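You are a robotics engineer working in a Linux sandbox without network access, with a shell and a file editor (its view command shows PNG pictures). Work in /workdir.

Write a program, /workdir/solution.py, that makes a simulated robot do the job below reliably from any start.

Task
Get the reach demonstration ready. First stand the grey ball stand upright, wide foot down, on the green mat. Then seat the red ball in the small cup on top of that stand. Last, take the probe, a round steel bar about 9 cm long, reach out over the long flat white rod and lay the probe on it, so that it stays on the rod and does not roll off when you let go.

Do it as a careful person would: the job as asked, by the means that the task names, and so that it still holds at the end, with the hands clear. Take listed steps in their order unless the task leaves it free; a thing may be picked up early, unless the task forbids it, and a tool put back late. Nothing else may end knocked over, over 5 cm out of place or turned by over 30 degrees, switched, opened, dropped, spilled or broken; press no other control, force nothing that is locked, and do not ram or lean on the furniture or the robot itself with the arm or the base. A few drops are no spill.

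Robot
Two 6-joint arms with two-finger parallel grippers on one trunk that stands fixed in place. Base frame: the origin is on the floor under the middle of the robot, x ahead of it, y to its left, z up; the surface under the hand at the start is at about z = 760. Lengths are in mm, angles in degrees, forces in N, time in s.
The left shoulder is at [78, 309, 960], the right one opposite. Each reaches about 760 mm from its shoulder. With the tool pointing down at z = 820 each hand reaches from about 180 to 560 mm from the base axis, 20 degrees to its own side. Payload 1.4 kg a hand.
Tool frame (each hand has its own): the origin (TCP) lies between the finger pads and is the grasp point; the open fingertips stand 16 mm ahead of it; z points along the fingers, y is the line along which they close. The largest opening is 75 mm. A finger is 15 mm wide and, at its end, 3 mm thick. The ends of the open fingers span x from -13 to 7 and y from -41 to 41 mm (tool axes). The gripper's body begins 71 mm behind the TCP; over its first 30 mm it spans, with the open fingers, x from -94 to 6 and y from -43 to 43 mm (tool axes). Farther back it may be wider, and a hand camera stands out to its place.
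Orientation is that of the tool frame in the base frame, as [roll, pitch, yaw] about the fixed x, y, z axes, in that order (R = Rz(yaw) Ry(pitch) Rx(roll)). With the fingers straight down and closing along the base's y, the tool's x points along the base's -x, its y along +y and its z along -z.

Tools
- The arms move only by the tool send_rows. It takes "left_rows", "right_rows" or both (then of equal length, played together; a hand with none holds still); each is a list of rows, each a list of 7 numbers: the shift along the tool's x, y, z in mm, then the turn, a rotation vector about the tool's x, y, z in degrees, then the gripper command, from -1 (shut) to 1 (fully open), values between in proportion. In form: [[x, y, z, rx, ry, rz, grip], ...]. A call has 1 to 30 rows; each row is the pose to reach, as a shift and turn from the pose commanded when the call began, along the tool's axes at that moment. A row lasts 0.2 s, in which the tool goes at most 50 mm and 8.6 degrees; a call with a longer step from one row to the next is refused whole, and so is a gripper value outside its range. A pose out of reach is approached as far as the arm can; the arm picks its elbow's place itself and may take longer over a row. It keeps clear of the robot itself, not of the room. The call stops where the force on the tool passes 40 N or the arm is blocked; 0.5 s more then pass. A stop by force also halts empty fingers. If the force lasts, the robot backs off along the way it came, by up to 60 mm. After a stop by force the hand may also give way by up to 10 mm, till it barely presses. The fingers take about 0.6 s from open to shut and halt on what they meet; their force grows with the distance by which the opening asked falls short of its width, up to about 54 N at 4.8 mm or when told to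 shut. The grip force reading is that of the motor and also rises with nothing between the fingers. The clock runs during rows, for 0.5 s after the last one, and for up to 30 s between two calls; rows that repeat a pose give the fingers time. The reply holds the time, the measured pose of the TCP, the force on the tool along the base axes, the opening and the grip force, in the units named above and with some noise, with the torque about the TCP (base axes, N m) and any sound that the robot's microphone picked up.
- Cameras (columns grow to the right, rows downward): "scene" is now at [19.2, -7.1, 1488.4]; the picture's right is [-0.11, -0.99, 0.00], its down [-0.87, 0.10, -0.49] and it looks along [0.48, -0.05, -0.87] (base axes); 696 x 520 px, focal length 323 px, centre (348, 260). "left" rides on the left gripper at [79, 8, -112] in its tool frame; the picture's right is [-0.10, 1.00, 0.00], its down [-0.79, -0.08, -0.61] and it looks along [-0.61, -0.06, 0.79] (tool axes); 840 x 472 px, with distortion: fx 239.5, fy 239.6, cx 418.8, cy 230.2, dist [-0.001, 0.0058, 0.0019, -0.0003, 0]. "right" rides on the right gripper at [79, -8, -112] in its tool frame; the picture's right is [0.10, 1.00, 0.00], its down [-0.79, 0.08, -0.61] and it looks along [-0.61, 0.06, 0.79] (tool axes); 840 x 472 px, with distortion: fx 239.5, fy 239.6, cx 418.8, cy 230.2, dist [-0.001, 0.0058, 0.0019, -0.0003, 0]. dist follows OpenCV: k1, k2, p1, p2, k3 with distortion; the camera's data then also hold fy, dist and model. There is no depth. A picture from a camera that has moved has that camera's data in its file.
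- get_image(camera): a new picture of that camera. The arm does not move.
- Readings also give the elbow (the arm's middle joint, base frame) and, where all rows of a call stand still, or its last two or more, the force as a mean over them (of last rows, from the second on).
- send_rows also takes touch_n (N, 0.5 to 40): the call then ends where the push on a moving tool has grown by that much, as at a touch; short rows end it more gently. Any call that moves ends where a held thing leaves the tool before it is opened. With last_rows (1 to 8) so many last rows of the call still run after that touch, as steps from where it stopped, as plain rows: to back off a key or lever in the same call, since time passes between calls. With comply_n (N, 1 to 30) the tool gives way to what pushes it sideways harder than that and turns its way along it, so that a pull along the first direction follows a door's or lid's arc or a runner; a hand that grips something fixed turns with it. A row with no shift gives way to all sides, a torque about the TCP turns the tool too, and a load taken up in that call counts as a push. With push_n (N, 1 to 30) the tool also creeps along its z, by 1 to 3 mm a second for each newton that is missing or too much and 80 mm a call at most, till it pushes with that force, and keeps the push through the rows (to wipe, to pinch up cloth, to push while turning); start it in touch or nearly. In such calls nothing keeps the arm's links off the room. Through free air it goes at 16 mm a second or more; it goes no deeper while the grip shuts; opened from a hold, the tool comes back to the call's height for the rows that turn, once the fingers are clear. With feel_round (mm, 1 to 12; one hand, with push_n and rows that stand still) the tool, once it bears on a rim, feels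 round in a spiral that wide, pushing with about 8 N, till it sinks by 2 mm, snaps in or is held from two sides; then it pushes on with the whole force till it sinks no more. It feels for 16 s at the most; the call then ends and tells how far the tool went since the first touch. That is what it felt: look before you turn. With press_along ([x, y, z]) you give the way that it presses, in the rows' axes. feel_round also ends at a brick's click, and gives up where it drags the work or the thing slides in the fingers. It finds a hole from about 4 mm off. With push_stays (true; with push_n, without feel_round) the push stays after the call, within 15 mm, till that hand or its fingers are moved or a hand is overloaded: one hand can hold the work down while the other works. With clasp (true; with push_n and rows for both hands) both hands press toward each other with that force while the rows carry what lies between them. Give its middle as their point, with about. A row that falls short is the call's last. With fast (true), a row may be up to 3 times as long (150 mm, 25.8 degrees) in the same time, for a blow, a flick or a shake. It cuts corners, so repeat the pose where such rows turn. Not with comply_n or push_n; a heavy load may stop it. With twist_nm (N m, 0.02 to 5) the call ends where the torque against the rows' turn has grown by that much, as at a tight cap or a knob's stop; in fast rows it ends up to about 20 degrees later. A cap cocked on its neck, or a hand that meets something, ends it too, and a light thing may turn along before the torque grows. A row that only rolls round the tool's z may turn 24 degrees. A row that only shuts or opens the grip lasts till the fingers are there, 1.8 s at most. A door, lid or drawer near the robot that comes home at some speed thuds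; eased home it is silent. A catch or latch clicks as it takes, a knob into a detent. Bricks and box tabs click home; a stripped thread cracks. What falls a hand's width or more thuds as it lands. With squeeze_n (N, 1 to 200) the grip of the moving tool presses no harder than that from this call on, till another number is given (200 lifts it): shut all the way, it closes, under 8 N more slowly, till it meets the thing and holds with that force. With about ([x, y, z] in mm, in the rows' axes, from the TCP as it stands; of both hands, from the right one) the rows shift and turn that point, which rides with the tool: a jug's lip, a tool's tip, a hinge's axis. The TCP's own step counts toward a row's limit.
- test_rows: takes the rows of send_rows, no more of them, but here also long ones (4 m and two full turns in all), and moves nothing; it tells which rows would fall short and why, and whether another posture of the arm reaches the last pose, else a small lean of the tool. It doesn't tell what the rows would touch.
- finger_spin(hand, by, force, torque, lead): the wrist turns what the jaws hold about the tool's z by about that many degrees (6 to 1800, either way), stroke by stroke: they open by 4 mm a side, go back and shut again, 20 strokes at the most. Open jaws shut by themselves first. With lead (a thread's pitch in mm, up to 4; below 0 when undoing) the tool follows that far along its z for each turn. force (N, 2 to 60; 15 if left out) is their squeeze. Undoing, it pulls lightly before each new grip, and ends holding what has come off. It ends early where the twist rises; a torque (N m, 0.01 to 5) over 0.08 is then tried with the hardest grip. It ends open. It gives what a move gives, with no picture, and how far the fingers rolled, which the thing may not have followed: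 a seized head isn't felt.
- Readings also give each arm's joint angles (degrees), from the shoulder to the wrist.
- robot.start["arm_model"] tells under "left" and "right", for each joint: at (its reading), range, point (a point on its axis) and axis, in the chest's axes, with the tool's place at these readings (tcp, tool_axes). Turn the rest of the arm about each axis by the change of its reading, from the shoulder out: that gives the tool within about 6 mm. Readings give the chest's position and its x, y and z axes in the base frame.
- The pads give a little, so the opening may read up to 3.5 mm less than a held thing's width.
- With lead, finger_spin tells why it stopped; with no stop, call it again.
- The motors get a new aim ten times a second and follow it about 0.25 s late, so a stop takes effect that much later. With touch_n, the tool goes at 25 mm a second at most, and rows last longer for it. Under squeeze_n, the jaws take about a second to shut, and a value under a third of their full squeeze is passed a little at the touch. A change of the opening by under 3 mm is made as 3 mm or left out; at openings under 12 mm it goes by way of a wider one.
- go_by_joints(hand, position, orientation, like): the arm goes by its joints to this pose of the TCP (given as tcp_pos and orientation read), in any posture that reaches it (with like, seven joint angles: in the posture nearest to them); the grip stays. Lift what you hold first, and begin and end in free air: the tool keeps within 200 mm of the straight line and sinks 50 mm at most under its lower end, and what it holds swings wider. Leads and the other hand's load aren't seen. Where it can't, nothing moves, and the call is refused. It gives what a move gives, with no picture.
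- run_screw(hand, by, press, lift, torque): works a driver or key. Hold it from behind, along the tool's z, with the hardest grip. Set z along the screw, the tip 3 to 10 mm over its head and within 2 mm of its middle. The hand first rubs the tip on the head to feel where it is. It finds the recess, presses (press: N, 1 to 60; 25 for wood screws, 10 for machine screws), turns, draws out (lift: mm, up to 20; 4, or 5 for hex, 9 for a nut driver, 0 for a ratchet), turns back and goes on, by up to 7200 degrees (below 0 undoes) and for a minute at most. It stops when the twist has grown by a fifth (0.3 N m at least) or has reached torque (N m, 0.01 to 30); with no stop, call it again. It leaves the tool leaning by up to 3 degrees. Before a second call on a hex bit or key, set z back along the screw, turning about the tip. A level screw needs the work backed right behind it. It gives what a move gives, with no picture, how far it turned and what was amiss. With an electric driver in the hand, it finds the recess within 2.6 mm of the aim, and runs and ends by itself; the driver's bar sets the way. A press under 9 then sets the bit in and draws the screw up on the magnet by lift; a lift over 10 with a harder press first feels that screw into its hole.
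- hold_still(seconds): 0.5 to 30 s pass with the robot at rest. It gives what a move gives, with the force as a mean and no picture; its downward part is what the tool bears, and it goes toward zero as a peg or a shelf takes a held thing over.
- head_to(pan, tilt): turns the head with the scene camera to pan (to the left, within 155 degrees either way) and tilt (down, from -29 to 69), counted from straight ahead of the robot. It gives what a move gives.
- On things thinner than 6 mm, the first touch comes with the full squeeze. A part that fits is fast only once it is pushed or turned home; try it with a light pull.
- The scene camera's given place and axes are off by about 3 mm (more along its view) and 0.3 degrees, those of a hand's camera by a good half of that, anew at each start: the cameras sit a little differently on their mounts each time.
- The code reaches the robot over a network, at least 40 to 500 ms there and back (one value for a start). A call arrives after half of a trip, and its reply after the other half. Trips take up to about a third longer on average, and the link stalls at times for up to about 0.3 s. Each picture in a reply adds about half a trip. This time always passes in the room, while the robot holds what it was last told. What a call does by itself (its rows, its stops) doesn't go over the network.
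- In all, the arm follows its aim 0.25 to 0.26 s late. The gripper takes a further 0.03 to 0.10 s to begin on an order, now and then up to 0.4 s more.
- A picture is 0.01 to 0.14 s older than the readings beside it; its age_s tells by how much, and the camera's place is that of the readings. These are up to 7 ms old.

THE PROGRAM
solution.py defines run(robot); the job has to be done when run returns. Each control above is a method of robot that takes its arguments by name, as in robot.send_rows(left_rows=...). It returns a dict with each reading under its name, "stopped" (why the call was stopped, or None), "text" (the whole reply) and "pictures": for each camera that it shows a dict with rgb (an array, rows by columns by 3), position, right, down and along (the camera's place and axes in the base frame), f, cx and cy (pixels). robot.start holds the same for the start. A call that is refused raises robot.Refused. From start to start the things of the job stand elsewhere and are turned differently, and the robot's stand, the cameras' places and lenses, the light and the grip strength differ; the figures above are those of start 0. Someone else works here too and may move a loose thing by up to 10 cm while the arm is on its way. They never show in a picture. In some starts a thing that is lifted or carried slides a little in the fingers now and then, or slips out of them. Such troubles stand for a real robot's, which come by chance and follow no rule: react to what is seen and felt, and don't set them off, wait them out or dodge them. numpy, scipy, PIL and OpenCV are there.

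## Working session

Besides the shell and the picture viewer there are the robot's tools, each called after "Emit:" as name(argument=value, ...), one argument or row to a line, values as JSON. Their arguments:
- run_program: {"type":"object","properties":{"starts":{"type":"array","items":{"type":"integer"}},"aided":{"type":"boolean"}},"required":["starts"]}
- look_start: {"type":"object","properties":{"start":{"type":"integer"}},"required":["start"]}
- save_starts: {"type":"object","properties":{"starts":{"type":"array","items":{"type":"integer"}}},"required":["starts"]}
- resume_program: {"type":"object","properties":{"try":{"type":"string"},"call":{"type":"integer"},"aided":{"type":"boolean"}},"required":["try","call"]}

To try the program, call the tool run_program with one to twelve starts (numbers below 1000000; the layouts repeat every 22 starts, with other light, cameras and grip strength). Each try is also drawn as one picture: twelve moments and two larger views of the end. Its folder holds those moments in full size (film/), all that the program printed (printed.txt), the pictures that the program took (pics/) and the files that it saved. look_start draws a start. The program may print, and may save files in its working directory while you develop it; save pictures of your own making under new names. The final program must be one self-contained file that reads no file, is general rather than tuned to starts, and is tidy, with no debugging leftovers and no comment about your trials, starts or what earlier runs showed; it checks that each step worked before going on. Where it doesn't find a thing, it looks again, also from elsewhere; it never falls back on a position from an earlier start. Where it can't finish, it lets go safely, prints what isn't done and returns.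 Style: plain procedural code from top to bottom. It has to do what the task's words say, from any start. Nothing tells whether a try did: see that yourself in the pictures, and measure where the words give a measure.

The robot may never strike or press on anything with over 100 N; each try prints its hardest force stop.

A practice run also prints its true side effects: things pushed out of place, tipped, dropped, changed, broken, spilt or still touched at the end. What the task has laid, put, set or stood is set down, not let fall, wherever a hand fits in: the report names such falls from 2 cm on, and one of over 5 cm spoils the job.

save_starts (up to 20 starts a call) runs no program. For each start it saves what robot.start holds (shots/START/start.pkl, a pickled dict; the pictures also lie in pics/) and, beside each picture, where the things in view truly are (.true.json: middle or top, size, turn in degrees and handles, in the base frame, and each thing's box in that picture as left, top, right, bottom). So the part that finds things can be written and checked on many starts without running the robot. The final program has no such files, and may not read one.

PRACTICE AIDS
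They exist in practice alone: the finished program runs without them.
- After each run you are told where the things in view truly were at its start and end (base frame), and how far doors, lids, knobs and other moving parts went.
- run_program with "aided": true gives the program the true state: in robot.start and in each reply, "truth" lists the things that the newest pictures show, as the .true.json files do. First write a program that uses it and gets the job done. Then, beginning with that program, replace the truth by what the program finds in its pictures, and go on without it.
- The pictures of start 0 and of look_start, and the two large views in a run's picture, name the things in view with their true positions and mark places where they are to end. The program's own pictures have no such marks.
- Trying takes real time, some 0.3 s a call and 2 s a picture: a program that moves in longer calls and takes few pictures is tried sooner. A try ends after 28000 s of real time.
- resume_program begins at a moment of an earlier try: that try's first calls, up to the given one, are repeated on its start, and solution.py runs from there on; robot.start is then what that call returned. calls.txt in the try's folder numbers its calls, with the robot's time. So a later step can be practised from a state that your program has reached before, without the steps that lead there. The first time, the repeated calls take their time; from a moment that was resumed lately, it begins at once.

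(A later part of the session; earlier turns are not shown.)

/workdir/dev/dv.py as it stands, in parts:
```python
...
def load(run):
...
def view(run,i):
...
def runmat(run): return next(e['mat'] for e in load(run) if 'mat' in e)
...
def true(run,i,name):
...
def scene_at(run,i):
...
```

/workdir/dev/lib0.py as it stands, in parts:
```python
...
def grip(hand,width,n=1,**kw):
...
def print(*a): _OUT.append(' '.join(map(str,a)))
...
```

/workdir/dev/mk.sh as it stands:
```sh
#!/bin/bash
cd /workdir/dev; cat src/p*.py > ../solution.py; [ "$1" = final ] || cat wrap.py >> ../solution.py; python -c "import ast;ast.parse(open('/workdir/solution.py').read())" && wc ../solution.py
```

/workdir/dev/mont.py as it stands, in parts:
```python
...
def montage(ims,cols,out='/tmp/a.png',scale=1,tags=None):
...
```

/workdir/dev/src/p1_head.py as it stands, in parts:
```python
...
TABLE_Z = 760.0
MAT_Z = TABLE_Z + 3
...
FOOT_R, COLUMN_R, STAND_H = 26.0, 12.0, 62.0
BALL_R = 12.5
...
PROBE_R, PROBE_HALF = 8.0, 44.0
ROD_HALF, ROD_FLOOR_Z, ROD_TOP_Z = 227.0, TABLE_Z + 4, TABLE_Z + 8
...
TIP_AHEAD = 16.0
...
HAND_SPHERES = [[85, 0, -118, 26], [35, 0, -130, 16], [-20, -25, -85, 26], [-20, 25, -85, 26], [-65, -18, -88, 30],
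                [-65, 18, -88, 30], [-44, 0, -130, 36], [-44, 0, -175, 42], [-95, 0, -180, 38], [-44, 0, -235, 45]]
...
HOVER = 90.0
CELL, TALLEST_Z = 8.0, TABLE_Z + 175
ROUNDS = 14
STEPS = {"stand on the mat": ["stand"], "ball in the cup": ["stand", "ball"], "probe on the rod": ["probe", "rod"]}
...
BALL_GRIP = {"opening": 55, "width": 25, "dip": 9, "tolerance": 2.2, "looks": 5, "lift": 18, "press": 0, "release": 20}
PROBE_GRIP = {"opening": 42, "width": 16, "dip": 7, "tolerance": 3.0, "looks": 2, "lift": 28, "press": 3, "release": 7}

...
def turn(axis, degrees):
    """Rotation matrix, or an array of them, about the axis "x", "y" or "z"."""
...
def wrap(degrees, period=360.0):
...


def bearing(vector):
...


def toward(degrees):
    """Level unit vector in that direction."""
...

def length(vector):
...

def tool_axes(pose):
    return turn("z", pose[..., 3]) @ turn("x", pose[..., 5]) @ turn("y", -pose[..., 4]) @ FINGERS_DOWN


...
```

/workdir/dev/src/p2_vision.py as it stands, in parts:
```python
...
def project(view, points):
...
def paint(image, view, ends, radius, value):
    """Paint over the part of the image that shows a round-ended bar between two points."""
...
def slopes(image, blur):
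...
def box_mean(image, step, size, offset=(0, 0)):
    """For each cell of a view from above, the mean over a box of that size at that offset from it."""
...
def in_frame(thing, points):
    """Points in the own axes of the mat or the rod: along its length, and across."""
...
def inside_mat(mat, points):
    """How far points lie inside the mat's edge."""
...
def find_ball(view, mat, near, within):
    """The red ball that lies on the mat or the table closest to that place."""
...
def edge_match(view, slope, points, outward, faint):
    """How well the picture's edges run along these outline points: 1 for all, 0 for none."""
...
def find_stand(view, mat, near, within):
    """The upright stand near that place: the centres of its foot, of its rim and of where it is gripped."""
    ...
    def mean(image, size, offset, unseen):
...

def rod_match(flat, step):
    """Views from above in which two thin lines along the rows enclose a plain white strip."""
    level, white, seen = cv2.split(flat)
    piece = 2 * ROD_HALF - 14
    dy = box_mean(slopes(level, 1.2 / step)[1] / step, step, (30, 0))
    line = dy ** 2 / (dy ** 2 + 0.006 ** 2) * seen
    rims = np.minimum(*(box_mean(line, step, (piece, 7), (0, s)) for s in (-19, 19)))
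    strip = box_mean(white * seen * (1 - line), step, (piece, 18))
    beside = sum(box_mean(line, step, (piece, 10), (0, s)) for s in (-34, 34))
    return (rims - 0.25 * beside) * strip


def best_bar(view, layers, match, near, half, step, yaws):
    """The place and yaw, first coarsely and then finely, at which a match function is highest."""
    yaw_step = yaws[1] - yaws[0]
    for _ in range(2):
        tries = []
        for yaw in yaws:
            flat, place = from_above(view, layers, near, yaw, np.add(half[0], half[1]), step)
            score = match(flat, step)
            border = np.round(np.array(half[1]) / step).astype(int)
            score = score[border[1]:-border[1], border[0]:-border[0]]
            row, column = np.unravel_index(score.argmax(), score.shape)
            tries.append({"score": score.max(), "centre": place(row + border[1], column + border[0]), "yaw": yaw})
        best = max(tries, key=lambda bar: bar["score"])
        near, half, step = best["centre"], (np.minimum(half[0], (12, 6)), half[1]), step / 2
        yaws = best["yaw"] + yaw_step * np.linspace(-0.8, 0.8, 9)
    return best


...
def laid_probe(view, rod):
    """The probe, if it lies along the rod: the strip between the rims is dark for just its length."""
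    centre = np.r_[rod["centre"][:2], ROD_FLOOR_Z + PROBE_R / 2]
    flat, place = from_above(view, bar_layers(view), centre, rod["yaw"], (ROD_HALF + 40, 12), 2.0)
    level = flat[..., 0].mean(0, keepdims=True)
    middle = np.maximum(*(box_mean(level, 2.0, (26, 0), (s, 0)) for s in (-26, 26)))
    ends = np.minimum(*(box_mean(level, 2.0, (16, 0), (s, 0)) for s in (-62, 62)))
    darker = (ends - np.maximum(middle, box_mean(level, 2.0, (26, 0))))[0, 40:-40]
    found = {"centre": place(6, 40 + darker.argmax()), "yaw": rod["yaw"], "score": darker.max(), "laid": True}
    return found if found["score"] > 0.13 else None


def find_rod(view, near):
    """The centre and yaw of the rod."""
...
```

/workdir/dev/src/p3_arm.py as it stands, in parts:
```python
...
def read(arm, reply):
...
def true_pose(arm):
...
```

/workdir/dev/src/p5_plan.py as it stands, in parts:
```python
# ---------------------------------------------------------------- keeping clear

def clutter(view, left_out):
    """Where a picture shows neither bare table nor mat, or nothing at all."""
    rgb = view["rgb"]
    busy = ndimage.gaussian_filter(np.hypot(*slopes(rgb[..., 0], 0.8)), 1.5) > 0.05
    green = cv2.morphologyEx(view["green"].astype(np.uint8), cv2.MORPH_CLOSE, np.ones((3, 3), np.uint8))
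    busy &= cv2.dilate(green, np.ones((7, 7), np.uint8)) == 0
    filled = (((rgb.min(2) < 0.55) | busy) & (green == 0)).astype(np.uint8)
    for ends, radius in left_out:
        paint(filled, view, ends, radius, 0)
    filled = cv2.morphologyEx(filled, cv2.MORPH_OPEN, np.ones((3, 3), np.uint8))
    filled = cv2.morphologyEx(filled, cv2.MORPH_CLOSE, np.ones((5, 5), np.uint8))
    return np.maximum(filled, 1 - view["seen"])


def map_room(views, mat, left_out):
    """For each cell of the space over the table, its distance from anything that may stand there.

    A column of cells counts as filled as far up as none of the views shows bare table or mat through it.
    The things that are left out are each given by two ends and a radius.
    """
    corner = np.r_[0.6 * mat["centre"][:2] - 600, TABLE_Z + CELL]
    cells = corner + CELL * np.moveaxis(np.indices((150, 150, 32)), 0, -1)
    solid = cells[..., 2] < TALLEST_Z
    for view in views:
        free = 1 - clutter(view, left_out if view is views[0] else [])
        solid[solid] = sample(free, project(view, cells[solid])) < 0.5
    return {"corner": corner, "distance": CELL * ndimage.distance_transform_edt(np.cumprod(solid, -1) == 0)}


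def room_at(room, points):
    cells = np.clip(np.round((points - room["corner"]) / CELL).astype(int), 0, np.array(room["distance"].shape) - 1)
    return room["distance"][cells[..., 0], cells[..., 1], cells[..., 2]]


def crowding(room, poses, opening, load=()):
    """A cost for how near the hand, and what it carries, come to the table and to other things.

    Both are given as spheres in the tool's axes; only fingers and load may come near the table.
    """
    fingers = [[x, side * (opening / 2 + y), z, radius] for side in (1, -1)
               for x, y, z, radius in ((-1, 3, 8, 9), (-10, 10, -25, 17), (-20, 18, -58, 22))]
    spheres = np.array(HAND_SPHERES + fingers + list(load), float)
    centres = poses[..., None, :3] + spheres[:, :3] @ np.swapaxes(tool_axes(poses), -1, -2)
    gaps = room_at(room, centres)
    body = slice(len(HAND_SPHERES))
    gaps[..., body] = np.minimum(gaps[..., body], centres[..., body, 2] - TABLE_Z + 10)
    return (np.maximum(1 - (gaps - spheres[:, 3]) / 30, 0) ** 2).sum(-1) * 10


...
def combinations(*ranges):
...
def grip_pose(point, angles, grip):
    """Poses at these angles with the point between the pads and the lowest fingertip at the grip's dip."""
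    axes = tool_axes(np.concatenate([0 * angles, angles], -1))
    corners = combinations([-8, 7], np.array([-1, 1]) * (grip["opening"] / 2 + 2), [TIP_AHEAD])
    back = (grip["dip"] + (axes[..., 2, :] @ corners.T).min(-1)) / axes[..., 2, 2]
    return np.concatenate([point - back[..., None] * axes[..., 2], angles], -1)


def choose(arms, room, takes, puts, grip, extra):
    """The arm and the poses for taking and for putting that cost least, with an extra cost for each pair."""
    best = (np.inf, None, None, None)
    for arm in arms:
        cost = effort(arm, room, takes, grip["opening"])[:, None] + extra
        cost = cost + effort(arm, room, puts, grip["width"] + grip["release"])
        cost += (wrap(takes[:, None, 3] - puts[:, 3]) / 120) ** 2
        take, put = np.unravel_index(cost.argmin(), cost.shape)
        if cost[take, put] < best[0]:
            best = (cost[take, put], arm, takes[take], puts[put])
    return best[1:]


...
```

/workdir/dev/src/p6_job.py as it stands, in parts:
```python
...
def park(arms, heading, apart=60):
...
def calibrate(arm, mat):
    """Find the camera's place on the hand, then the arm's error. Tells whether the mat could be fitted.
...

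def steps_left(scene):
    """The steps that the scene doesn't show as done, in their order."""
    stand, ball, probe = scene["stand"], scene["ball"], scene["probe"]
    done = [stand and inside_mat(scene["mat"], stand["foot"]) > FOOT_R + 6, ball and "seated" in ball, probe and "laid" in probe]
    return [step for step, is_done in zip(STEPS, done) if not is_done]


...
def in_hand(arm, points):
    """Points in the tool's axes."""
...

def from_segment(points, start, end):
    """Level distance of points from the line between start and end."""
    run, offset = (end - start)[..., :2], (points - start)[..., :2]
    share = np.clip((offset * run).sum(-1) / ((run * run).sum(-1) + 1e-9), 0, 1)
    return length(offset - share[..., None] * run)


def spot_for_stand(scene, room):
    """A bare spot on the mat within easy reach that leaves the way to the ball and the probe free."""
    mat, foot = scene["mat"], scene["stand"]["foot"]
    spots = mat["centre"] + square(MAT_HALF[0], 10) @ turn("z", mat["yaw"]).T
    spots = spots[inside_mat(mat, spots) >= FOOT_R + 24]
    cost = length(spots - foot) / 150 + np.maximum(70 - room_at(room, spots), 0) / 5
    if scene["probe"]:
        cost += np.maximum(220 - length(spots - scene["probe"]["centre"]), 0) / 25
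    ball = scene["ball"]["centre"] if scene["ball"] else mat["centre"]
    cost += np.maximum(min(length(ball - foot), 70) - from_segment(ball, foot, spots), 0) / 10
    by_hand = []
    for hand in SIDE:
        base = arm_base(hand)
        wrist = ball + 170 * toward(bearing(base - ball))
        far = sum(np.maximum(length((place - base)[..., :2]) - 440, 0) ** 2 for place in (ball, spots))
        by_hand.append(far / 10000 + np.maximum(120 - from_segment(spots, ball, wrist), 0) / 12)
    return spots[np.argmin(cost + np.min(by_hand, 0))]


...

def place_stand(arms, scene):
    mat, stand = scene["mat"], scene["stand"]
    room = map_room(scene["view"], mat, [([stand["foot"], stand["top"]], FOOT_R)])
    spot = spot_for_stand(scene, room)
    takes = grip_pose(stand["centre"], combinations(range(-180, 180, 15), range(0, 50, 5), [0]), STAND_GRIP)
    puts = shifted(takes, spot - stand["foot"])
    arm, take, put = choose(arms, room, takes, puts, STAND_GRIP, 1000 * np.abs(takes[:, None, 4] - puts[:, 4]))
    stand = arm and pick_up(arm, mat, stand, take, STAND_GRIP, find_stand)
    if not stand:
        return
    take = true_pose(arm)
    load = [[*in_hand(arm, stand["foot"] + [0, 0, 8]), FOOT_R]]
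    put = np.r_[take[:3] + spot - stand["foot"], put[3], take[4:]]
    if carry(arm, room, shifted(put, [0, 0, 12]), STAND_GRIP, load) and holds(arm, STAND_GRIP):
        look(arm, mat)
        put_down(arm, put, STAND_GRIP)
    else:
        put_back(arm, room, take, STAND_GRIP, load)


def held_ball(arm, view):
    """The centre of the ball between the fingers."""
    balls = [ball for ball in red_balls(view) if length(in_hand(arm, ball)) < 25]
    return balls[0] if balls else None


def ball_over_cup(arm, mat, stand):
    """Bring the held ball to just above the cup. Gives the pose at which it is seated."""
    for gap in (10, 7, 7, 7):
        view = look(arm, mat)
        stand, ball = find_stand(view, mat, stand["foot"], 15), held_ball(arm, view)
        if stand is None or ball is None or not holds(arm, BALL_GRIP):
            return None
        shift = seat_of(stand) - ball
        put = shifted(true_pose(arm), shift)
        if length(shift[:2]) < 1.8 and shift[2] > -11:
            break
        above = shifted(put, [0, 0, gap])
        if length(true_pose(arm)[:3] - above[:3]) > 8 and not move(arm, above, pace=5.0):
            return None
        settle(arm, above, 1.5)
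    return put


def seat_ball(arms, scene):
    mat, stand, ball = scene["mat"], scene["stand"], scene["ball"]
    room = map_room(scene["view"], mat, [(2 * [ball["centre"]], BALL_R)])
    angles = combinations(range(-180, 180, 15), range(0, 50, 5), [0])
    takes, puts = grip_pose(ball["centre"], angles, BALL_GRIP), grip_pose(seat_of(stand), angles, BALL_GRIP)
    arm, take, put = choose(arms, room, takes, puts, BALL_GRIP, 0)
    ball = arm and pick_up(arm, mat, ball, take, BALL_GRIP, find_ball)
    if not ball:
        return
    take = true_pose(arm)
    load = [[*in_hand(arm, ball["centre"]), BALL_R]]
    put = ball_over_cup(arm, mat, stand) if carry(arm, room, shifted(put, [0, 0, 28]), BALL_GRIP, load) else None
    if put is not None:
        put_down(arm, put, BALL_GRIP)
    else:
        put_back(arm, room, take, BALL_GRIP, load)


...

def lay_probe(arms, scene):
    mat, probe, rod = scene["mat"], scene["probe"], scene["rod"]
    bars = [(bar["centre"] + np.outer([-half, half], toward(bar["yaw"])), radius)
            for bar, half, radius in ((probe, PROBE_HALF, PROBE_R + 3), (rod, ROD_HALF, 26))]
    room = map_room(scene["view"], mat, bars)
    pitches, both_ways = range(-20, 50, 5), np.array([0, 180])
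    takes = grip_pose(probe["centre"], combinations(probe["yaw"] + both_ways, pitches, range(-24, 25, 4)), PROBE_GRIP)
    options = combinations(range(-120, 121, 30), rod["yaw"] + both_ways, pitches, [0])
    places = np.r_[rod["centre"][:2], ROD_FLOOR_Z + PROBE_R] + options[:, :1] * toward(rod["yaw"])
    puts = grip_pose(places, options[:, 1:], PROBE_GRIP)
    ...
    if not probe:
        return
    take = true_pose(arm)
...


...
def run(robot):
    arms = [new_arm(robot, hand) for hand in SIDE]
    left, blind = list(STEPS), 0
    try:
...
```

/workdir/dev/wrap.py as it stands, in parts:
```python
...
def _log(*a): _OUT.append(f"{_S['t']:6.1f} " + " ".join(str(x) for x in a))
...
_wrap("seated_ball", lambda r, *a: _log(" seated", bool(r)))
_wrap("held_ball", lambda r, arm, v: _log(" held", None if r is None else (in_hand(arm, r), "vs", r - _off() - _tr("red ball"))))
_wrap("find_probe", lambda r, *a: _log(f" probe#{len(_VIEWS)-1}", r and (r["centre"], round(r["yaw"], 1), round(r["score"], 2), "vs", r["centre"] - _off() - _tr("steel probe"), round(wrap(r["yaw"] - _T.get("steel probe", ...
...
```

View /tmp/a.png

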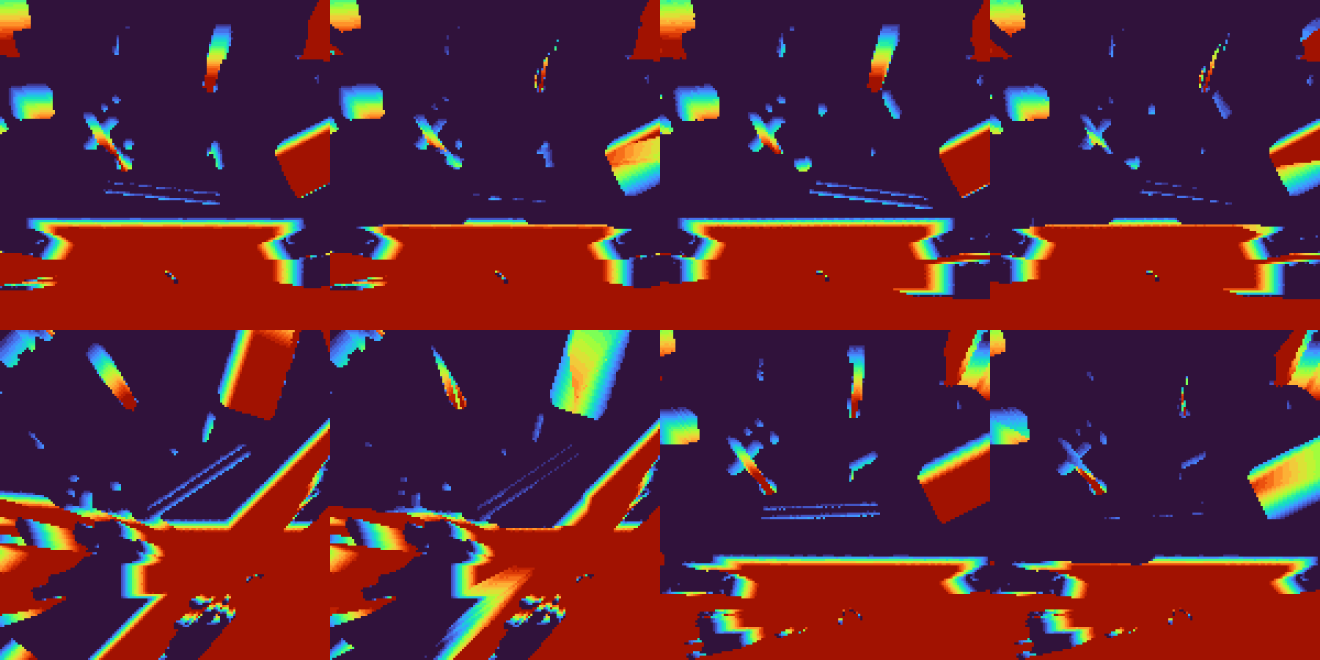

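```bash
cd /workdir/dev; python - <<'E'
def sub(path, a, b, n=1):
    s=open(path).read(); assert s.count(a)>=1, (path,a); open(path,'w').write(s.replace(a,b) if n==0 else s.replace(a,b,n))
def between(path,a,b,new):
    s=open(path).read(); i=s.index(a); j=s.index(b,i) if b else len(s); open(path,'w').write(s[:i]+new+s[j:])
between('src/p5_plan.py','def clutter','def room_at','''def clutter(view, left_out):
    """For each pixel that shows neither bare table nor mat, how tall the thing there may be; elsewhere -1.

    Black patches are low things such as a keyboard and, where they are narrow, flat marks.
    """
    rgb = view["rgb"]
    busy = ndimage.gaussian_filter(np.hypot(*slopes(rgb[..., 0], 0.8)), 1.5) > 0.05
    green = cv2.morphologyEx(view["green"].astype(np.uint8), cv2.MORPH_CLOSE, np.ones((3, 3), np.uint8))
    busy &= cv2.dilate(green, np.ones((7, 7), np.uint8)) == 0
    dark = (rgb.min(2) < 0.55) & (green == 0)
    filled = (dark | busy).astype(np.uint8)
    for ends, radius in left_out:
        paint(filled, view, ends, radius, 0)
    filled = cv2.morphologyEx(filled, cv2.MORPH_OPEN, np.ones((3, 3), np.uint8))
    filled = cv2.morphologyEx(filled, cv2.MORPH_CLOSE, np.ones((5, 5), np.uint8))
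    count, labels = cv2.connectedComponents(filled)
    patches = np.arange(count)
    black = ndimage.sum(rgb.max(2) < 0.33, labels, patches) > 0.4 * ndimage.sum(dark, labels, patches)
    wide = ndimage.maximum(ndimage.distance_transform_edt(filled), labels, patches) > 10
    return np.where(filled, np.where(black, np.where(wide, 45, 0), TALLEST)[labels], -1).astype(np.float32)


def map_room(view, mat, left_out):
    """For each cell of the space over the table, its distance from anything that may stand there.

    A column of cells counts as filled as far up as the picture shows clutter through it. The things
    that are left out are each given by two ends and a radius.
    """
    corner = np.r_[0.6 * mat["centre"][:2] - 600, TABLE_Z]
    cells = corner + CELL * np.moveaxis(np.indices((150, 150, 32)), 0, -1)
    columns, rows = np.moveaxis(np.round(project(view, cells)), -1, 0)
    heights = ndimage.map_coordinates(clutter(view, left_out), [rows, columns], order=0, cval=-1)
    solid = np.cumprod(cells[..., 2] <= TABLE_Z + heights, -1)
    return {"corner": corner, "distance": CELL * ndimage.distance_transform_edt(solid == 0)}


''')
sub('src/p1_head.py','CELL, TALLEST_Z = 8.0, TABLE_Z + 175','CELL, TALLEST = 8.0, 175.0')
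sub('src/p5_plan.py','''    return (np.maximum(1 - (gaps - spheres[:, 3]) / 30, 0) ** 2).sum(-1) * 10''','''    margin = np.where(np.arange(len(spheres)) < len(HAND_SPHERES), 30, 16)
    return (np.maximum(1 - (gaps - spheres[:, 3]) / margin, 0) ** 2).sum(-1) * 10''')
sub('src/p6_job.py','''    load = [[*in_hand(arm, stand["foot"] + [0, 0, 8]), FOOT_R]]''','''    load = [[*in_hand(arm, stand["foot"] + [0, 0, 8] + 18 * toward(angle)), 8] for angle in range(0, 360, 60)]''')
E
cat > t_tmp.py <<'E'
from dv import *
ims=[]
for run,n in (('014_start14',0),('014_start9',1),('012_start19',0),('013_start7',2),('014_start10',1),('014_start11',2),('014_start15',1),('011_start2',1)):
    L=load(run); k=[i for i,e in enumerate(L) if e['cam']=='scene' and i>2][n]
    ims+=[heights(map_room(view(run,k),runmat(run),[]))]
montage(ims,4,scale=.55)
E
python t_tmp.py
```

```text
(no output)
```

View /tmp/a.png

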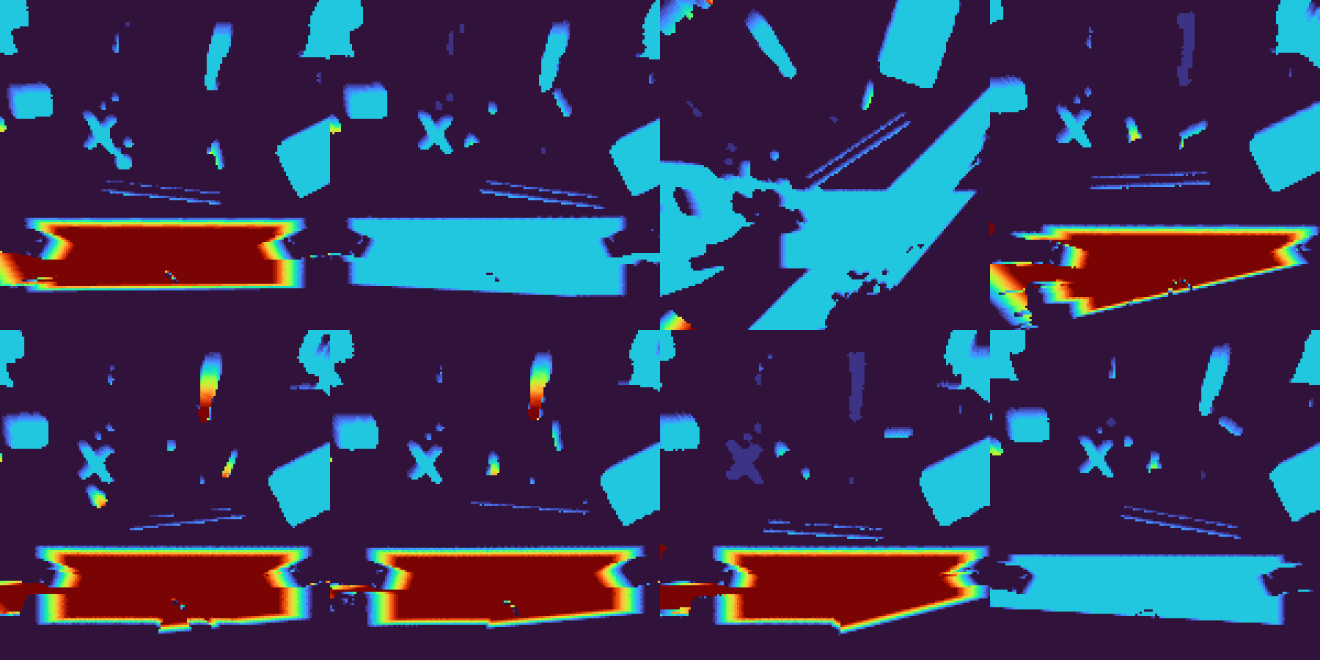

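```bash
cd /workdir/dev; cat > t_tmp.py <<'E'
from dv import *
R={}
for run in sorted(os.path.basename(os.path.dirname(p)) for p in glob.glob('/workdir/runs/01[1-4]*/views.pkl')):
    L=load(run); k=[i for i,e in enumerate(L) if e['cam']=='scene' and i>2][1]; v=view(run,k); mat=runmat(run)
    f=(clutter(v,[])>=0).astype(np.uint8); n,lab=cv2.connectedComponents(f); dt=ndimage.distance_transform_edt(f)
    y=mat['yaw']+180*(toward(mat['yaw'])@mat['centre']<0)
    for name,rel in (('post',(42,-174,60)),('X',(-138,227,0)),('kb',(-200,-560,20)),('dot',(-212,-163,0)),('tray',(-36,470,10)),('stand',None),('probe',None)):
        p=mat['centre']+turn('z',y)@rel if rel else true(run,k,'grey ball stand' if name=='stand' else 'steel probe')[0]
        c=np.round(project(v,p)).astype(int)
        if not (3<c[0]<690 and 3<c[1]<515): continue
        l=lab[c[1]-2:c[1]+3,c[0]-2:c[0]+3].max()
        if not l: continue
        m=lab==l; core=m&(dt>0.5*dt[m].max()); core2=m&(dt>3)
        g=v['rgb'].max(2); R.setdefault(name,[]).append([m.sum(),dt[m].max(),100*np.median(g[core]),100*np.percentile(g[core],75),100*(g[core2]<.4).mean() if core2.any() else np.nan, dt[m].max()*((p-v['eye'])@v['axes'][:,2])/v['lens'][0,0]])
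for k,a in R.items(): a=np.array(a); print(k,len(a),'area,dt,med,p75,share,dt_mm: min',np.nanmin(a,0),'med',np.nanmedian(a,0),'max',np.nanmax(a,0))
E
python t_tmp.py
```

```text
post 18 area,dt,med,p75,share,dt_mm: min [649.    8.   61.7  67.3  12.6  23.4] med [977.5  10.5  66.7  71.5  27.9  32.7] max [1245.    12.    71.    75.3   36.3   35.8]
X 18 area,dt,med,p75,share,dt_mm: min [923.    9.8  15.1  17.7  61.7  29.9] med [1280.5   11.6   16.5   20.9   80.    32.8] max [87227.    153.4    32.3    56.9    88.4   442.4]
kb 18 area,dt,med,p75,share,dt_mm: min [8398.    34.9    2.6    4.    84.6  112.2] med [13692.5    43.5     3.3     5.2    89.4   114.4] max [17944.     50.1     4.4    11.     91.9   117.8]
dot 18 area,dt,med,p75,share,dt_mm: min [33.   3.  44.7 70.8  0.   7.8] med [ 54.    3.4  74.2 103.3  58.3   9.3] max [472.    6.7 101.  113.2 100.   18. ]
tray 17 area,dt,med,p75,share,dt_mm: min [1192.    14.4   13.6   22.7   67.6   46.8] med [1661.    17.    15.8   27.8   86.8   49.7] max [87227.    153.4    32.3    56.9    90.1   469.3]
stand 17 area,dt,med,p75,share,dt_mm: min [154.    5.4  18.6  42.3   0.   14.9] med [250.    7.   44.1  47.3   8.3  18.2] max [1780.    12.    51.6   57.2   66.7   30.8]
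probe 18 area,dt,med,p75,share,dt_mm: min [226.    5.   53.2  65.    0.   14.3] med [352.5   5.8  58.9  71.6   5.5  16.4] max [472.    6.7  72.8  94.1  18.   17.9]
```

```bash
cd /workdir/dev; python - <<'E'
def sub(path, a, b, n=1):
    s=open(path).read(); assert s.count(a)>=1, (path,a); open(path,'w').write(s.replace(a,b) if n==0 else s.replace(a,b,n))
def between(path,a,b,new):
    s=open(path).read(); i=s.index(a); j=s.index(b,i) if b else len(s); open(path,'w').write(s[:i]+new+s[j:])
between('src/p5_plan.py','def clutter','def room_at','''def shapes(scene):
    """The things found, as round-ended bars: name, two ends and radius."""
    stand, ball, probe, rod = (scene[name] for name in ("stand", "ball", "probe", "rod"))
    bars = []
    if stand:
        bars += [("stand", [stand["foot"], stand["top"]], COLUMN_R + 3), ("stand", 2 * [stand["foot"]], FOOT_R)]
    if ball:
        bars += [("ball", 2 * [ball["centre"]], BALL_R + 2)]
    for name, bar, half, radius in (("probe", probe, PROBE_HALF, PROBE_R + 3), ("rod", rod, ROD_HALF, 26)):
        if bar:
            bars += [(name, bar["centre"] + np.outer([-half, half], toward(bar["yaw"])), radius)]
    return bars


def clutter(view, known):
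    """For each pixel that shows neither table, mat nor a known shape, how tall the thing may be; elsewhere -1.

    Specks and narrow black patches are flat marks, and wide black patches are low things like a keyboard.
    """
    rgb = view["rgb"]
    busy = ndimage.gaussian_filter(np.hypot(*slopes(rgb[..., 0], 0.8)), 1.5) > 0.05
    green = cv2.morphologyEx(view["green"].astype(np.uint8), cv2.MORPH_CLOSE, np.ones((3, 3), np.uint8))
    busy &= cv2.dilate(green, np.ones((7, 7), np.uint8)) == 0
    filled = (((rgb.min(2) < 0.55) | busy) & (green == 0)).astype(np.uint8)
    for _, ends, radius in known:
        paint(filled, view, ends, radius, 0)
    filled = cv2.morphologyEx(filled, cv2.MORPH_OPEN, np.ones((3, 3), np.uint8))
    filled = cv2.morphologyEx(filled, cv2.MORPH_CLOSE, np.ones((5, 5), np.uint8))
    count, labels = cv2.connectedComponents(filled)
    depth = ndimage.distance_transform_edt(filled)
    half_width = np.array(ndimage.maximum(depth, labels, np.arange(count)))
    black = np.array(ndimage.median(rgb.max(2), labels * (depth > half_width[labels] / 2), np.arange(count))) < 0.27
    height = np.where(black, np.where(half_width > 15, 45, 0), np.where(half_width > 4.5, TALLEST, 0))
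    return np.where(filled, height[labels], -1)


def map_room(scene, taken):
    """For each cell of the space over the table, its distance from anything but the rod and the thing taken.

    A column of cells counts as filled as far up as the scene picture shows clutter through it.
    """
    corner = np.r_[0.6 * scene["mat"]["centre"][:2] - 600, TABLE_Z]
    cells = corner + CELL * np.moveaxis(np.indices((150, 150, 32)), 0, -1)
    columns, rows = np.moveaxis(np.round(project(scene["view"], cells)), -1, 0)
    heights = ndimage.map_coordinates(clutter(scene["view"], shapes(scene)), [rows, columns], order=0, cval=-1)
    solid = np.cumprod(cells[..., 2] <= TABLE_Z + heights, -1) > 0
    for name, ends, radius in shapes(scene):
        if name not in (taken, "rod"):
            solid |= from_segment(cells, *ends) < radius
    return {"corner": corner, "distance": CELL * ndimage.distance_transform_edt(~solid)}


''')
p='src/p6_job.py'
between(p,'def from_segment','def spot_for_stand','')
sub('src/p1_head.py','def tool_axes','''def from_segment(points, start, end):
    """Distance of points from the line between start and end."""
    run, offset = end - start, points - start
    share = np.clip((offset * run).sum(-1) / ((run * run).sum(-1) + 1e-9), 0, 1)
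    return length(offset - share[..., None] * run)


def tool_axes''')
sub(p,'''    ball = scene["ball"]["centre"] if scene["ball"] else mat["centre"]''','''    ball = np.r_[(scene["ball"] or mat)["centre"][:2], MAT_Z]''')
sub(p,'map_room(scene["view"], mat, [([stand["foot"], stand["top"]], FOOT_R)])','map_room(scene, "stand")')
sub(p,'map_room(scene["view"], mat, [(2 * [ball["centre"]], BALL_R)])','map_room(scene, "ball")')
between(p,'    bars = [(bar["centre"]','    pitches, both','    room = map_room(scene, "probe")\n')

# rod finder: the strip has to be lighter than what lies beside it
between('src/p2_vision.py','def rod_match','def best_bar','''def rod_match(flat, step):
    """Views from above in which two thin lines along the rows enclose a plain strip, whiter than the table."""
    level, white, seen = cv2.split(flat)
    piece = 2 * ROD_HALF - 14
    dy = box_mean(slopes(level, 1.2 / step)[1] / step, step, (30, 0))
    line = dy ** 2 / (dy ** 2 + 0.006 ** 2) * seen
    rims = np.minimum(*(box_mean(line, step, (piece, 7), (0, s)) for s in (-19, 19)))
    strip = box_mean(white * seen * (1 - line), step, (piece, 18))
    beside = sum(box_mean(line, step, (piece, 10), (0, s)) for s in (-34, 34))
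    lighter = box_mean(level, step, (10, 18)) - np.maximum(*(box_mean(level, step, (10, 8), (0, s)) for s in (-32, 32)))
    return (rims - 0.25 * beside + 0.4 * box_mean(np.tanh(lighter / 0.04) * seen, step, (piece, 0))) * strip


''')
E
cat > t_tmp.py <<'E'
from dv import *
ims=[]
for run,n in (('014_start14',0),('014_start9',1),('012_start19',0),('013_start7',2),('014_start10',1),('014_start11',2),('014_start15',1),('011_start2',1)):
    L=load(run); k=[i for i,e in enumerate(L) if e['cam']=='scene' and i>2][n]
    A,sc=scene_at(run,k); ims+=[heights(map_room(sc,None))]
montage(ims,4,scale=.55)
E
python t_tmp.py; cat > t_rod.py <<'E'
from dv import *
R=[]
for run in sorted(os.path.basename(os.path.dirname(p)) for p in glob.glob(f'/workdir/runs/{sys.argv[1]}*/views.pkl')):
    L=load(run); K=[i for i,e in enumerate(L) if e['cam']=='scene' and i>2]
    for i in {K[0],K[-1],K[-2]}:
        v=view(run,i); mat=runmat(run); rod=find_rod(v,mat['centre']*[.75,.75,1]); rc,ry=true(run,i,'white rod')
        r=np.r_[in_frame({'centre':rc,'yaw':ry},rod['centre']),wrap(rod['yaw']-ry,180),100*rod['score']]; R.append(r)
        if not np.abs(r[:3]/[25,6,1.2]).max()<1: print(run,i,r)
R=np.array(R); print(len(R),R.mean(0),R.std(0),R.min(0),R.max(0))
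E
python t_rod.py '01[1-4]'
```

```text
011_start17 33 [26.5 -0.3 -0.2 98.2]
011_start17 13 [26.5 -0.3  0.2 98.3]
011_start17 30 [30.2 -1.5  0.6 97.4]
012_start21 48 [ 3.4  0.   1.6 75.5]
012_start21 25 [28.6 -0.1  0.4 76.3]
012_start21 53 [ 0.9 -0.   1.6 76.3]
013_start0 16 [-9.8  7.6  0.2 94.8]
013_start0 36 [-8.7  6.6 -0.2 56.6]
013_start0 31 [-9.8  7.6  0.2 93.8]
013_start4 40 [-34.2  -2.4   1.2  44.2]
013_start4 35 [-48.6  -3.6   1.2  65.3]
013_start4 21 [-37.4  -2.2   0.8  65.7]
014_start14 42 [11.  -7.   0.4 54.6]
014_start14 37 [11.1 -8.3  0.4 81.3]
014_start14 23 [11.1 -8.3  0.4 81.5]
54 [-1.9 -0.4  0.2 84.7] [13.6  3.5  0.5 16.7] [-48.6  -8.3  -1.   44.2] [ 30.2   7.6   1.6 111.3]
```

View /tmp/a.png

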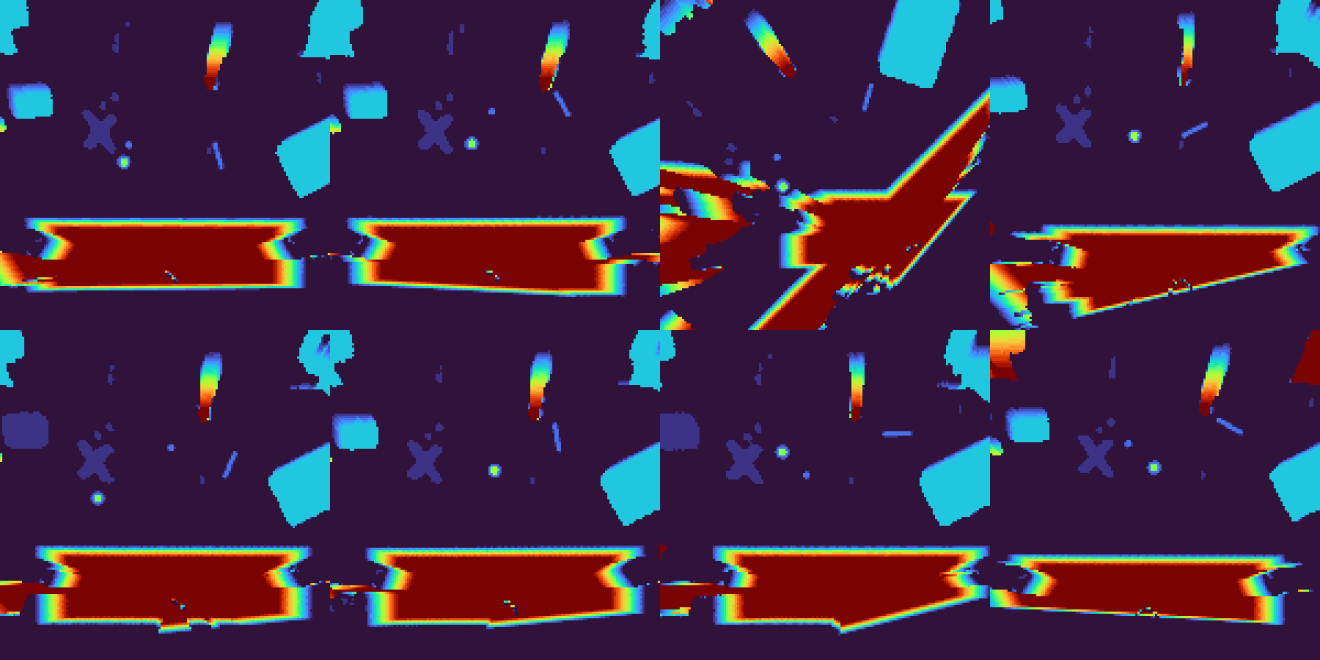

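```bash
cd /workdir/dev; python - <<'E'
def sub(path, a, b, n=1):
    s=open(path).read(); assert s.count(a)>=1, (path,a); open(path,'w').write(s.replace(a,b) if n==0 else s.replace(a,b,n))
def between(path,a,b,new):
    s=open(path).read(); i=s.index(a); j=s.index(b,i) if b else len(s); open(path,'w').write(s[:i]+new+s[j:])
sub('src/p5_plan.py','half_width > 15','half_width > 14')
p='src/p6_job.py'
between(p,'def held_ball','def ball_over_cup','''def held_ball(arm, view, hold):
    """The centre of the ball, which may have slid along the fingers from where it was gripped."""
    pose = true_pose(arm)
    centres = pose[:3] + (hold + combinations([0], np.arange(-3, 3.1, 0.5), np.arange(-5, 10.1, 0.5))) @ tool_axes(pose).T
    across = np.linalg.svd([centres.mean(0) - view["eye"]])[2][1:]
    ring, runs = (toward(np.arange(0, 360, 10) + ahead)[:, :2] @ across for ahead in (0, 90))
    r, g, _ = cv2.split(view["rgb"])
    match = sum(edge_match(view, slopes(image, 1.0), centres[:, None] + BALL_R * ring, runs, 0.1) for image in (r - g, np.sqrt(g)))
    return centres[match.argmax()]


''')
sub(p,'def ball_over_cup(arm, mat, stand):','def ball_over_cup(arm, mat, stand, hold):')
sub(p,'''held_ball(arm, view)
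        if stand is None or ball is None or not''','''held_ball(arm, view, hold)
        if stand is None or not''')
sub(p,'''    load = [[*in_hand(arm, ball["centre"]), BALL_R]]
    put = ball_over_cup(arm, mat, stand) if''','''    hold = in_hand(arm, ball["centre"]) * [1, 0, 1]
    load = [[*hold, BALL_R]]
    put = ball_over_cup(arm, mat, stand, hold) if''')
sub('wrap.py','lambda r, arm, v: _log(" held"','lambda r, arm, v, h: _log(" held", h')
E
cat > t_held.py <<'E'
import dv
from dv import *
R=[]
for run in sorted(os.path.basename(os.path.dirname(p)) for p in glob.glob(f'/workdir/runs/{sys.argv[1]}*/views.pkl')):
    L=load(run); hold=None; mat=runmat(run)
    for i,e in enumerate(L):
        if 'arm' not in e: hold=None; continue
        a=e['arm']
        if a['grip']==-1 and 20<a['width']<26 and length(true(run,i,'red ball')[0]-true_pose(a)[:3])<25:
            if hold is None:
                b=find_ball(view(run,i-1),mat,true(run,i-1,'red ball')[0],30)['centre']; t=a.get('taken_at',true_pose(L[i-1]['arm'])); hold=((b-t[:3])@tool_axes(t))*[1,0,1]
            v=view(run,i); c=held_ball(a,v,hold); sc=true(run,i,'grey ball stand')[0]; st=find_stand(v,mat,sc-[0,0,31],15)
            if st is None: print(run,i,'no stand'); continue
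            rel=(c-st['top'])-(true(run,i,'red ball')[0]-(sc+[0,0,31])); rel=rel@turn('z',true_pose(a)[3])
            R.append(np.r_[in_hand(a,c)-hold,rel])
            if length(rel)>3: print(run,i,R[-1],round(true_pose(a)[4]))
R=np.array(R); print(len(R),R.mean(0),R.std(0),R.min(0),R.max(0))
E
python t_held.py '01[1-4]'
```

```text
011_start1 21 [ 0.   0.   3.5  3.5 -0.  -2. ] 29
011_start1 22 [ 0.  -0.   3.5  3.9 -0.5 -1.7] 29
011_start1 23 [-0.  -0.5  5.   4.9 -0.2  0.1] 29
011_start5 18 [-0.   2.   3.   3.2 -0.9 -3.3] 10
011_start5 19 [-0.   2.   2.5  3.6  0.5 -3.4] 9
011_start5 20 [ 0.   1.5  4.   3.  -1.  -4.3] 9
014_start11 41 [ 0.   0.5  2.5  2.2 -0.3 -2.5] 20
014_start11 42 [-0.   1.   2.   2.7  0.6 -2.5] 19
014_start14 34 [-0.  -0.   1.   3.1 -0.2  0.6] 45
014_start14 35 [ 0.   0.5  1.5  3.7  0.4 -0.4] 45
014_start14 36 [-0.  -0.5  1.5  2.9 -0.6 -0.7] 45
50 [ 0.  -0.1  1.1  0.7 -0.1 -0.7] [0.  0.7 1.4 1.8 0.5 1.2] [-0.  -1.5 -2.  -3.  -1.1 -4.3] [0.  2.  5.  4.9 1.1 1.6]
```

```bash
cd /workdir/dev; python - <<'E'
def sub(path, a, b, n=1):
    s=open(path).read(); assert s.count(a)>=1, (path,a); open(path,'w').write(s.replace(a,b) if n==0 else s.replace(a,b,n))
def between(path,a,b,new):
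    s=open(path).read(); i=s.index(a); j=s.index(b,i) if b else len(s); open(path,'w').write(s[:i]+new+s[j:])
sub('src/p1_head.py','"opening": 42, "width": 16, "dip": 7','"opening": 40, "width": 16, "dip": 9')
sub('src/p5_plan.py','(grip["opening"] / 2 + 2), [TIP_AHEAD])','((grip["opening"] + grip["width"]) / 4 + 2), [TIP_AHEAD])')
sub('src/p2_vision.py','''    found = {"centre": place(6, 40 + darker.argmax()), "yaw": rod["yaw"], "score": darker.max(), "laid": True}
    return found if found["score"] > 0.13 else None''','''    probe = {"centre": place(6, 40 + darker.argmax()), "yaw": rod["yaw"], "score": darker.max()}
    return probe if probe["score"] > 0.13 else None''')
p='src/p6_job.py'
between(p,'def steps_left','# ------','''def lies_on(rod, probe):
    along, across = np.abs(in_frame(rod, probe["centre"]))
    return along < ROD_HALF - PROBE_HALF + 5 and across < 13 and abs(wrap(probe["yaw"] - rod["yaw"], 180)) < 15


def steps_left(scene):
    """The steps that the scene doesn't show as done, in their order."""
    stand, ball, probe, rod = (scene[name] for name in ("stand", "ball", "probe", "rod"))
    done = [stand and inside_mat(scene["mat"], stand["foot"]) > FOOT_R + 6, ball and "seated" in ball, probe and rod and lies_on(rod, probe)]
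    return [step for step, is_done in zip(STEPS, done) if not is_done]


''')
sub(p,'''        for arm in arms:
            calibrate(arm, mat)
            park([arm], bearing(mat["centre"]))
''','''        for arm in arms:
            if calibrate(arm, mat):
                ready.append(arm)
            park([arm], bearing(mat["centre"]))
''')
sub(p,'left, blind = list(STEPS), 0','ready, left, blind = [], list(STEPS), 0')
sub(p,'place_stand(arms, scene)\n            elif','place_stand(ready, scene)\n            elif')
sub(p,'seat_ball(arms, scene)\n            else','seat_ball(ready, scene)\n            else')
sub(p,'lay_probe(arms, scene)\n    except','lay_probe(ready, scene)\n    except')
E
./mk.sh
cat > sm.sh <<'E'
#!/bin/bash
# short summary of runs: sm.sh 015
for d in /workdir/runs/$1_start*; do echo "== ${d##*/}"; grep "CHOOSE\|STOP\|MOVED\|None\|SOUND\|move False" $d/out.txt | grep -v "laid None" | sed -E 's/ +/ /g' | cut -c1-${2:-120}; done
E
chmod +x sm.sh
```

```text
 1334  8696 66422 ../solution.py
```

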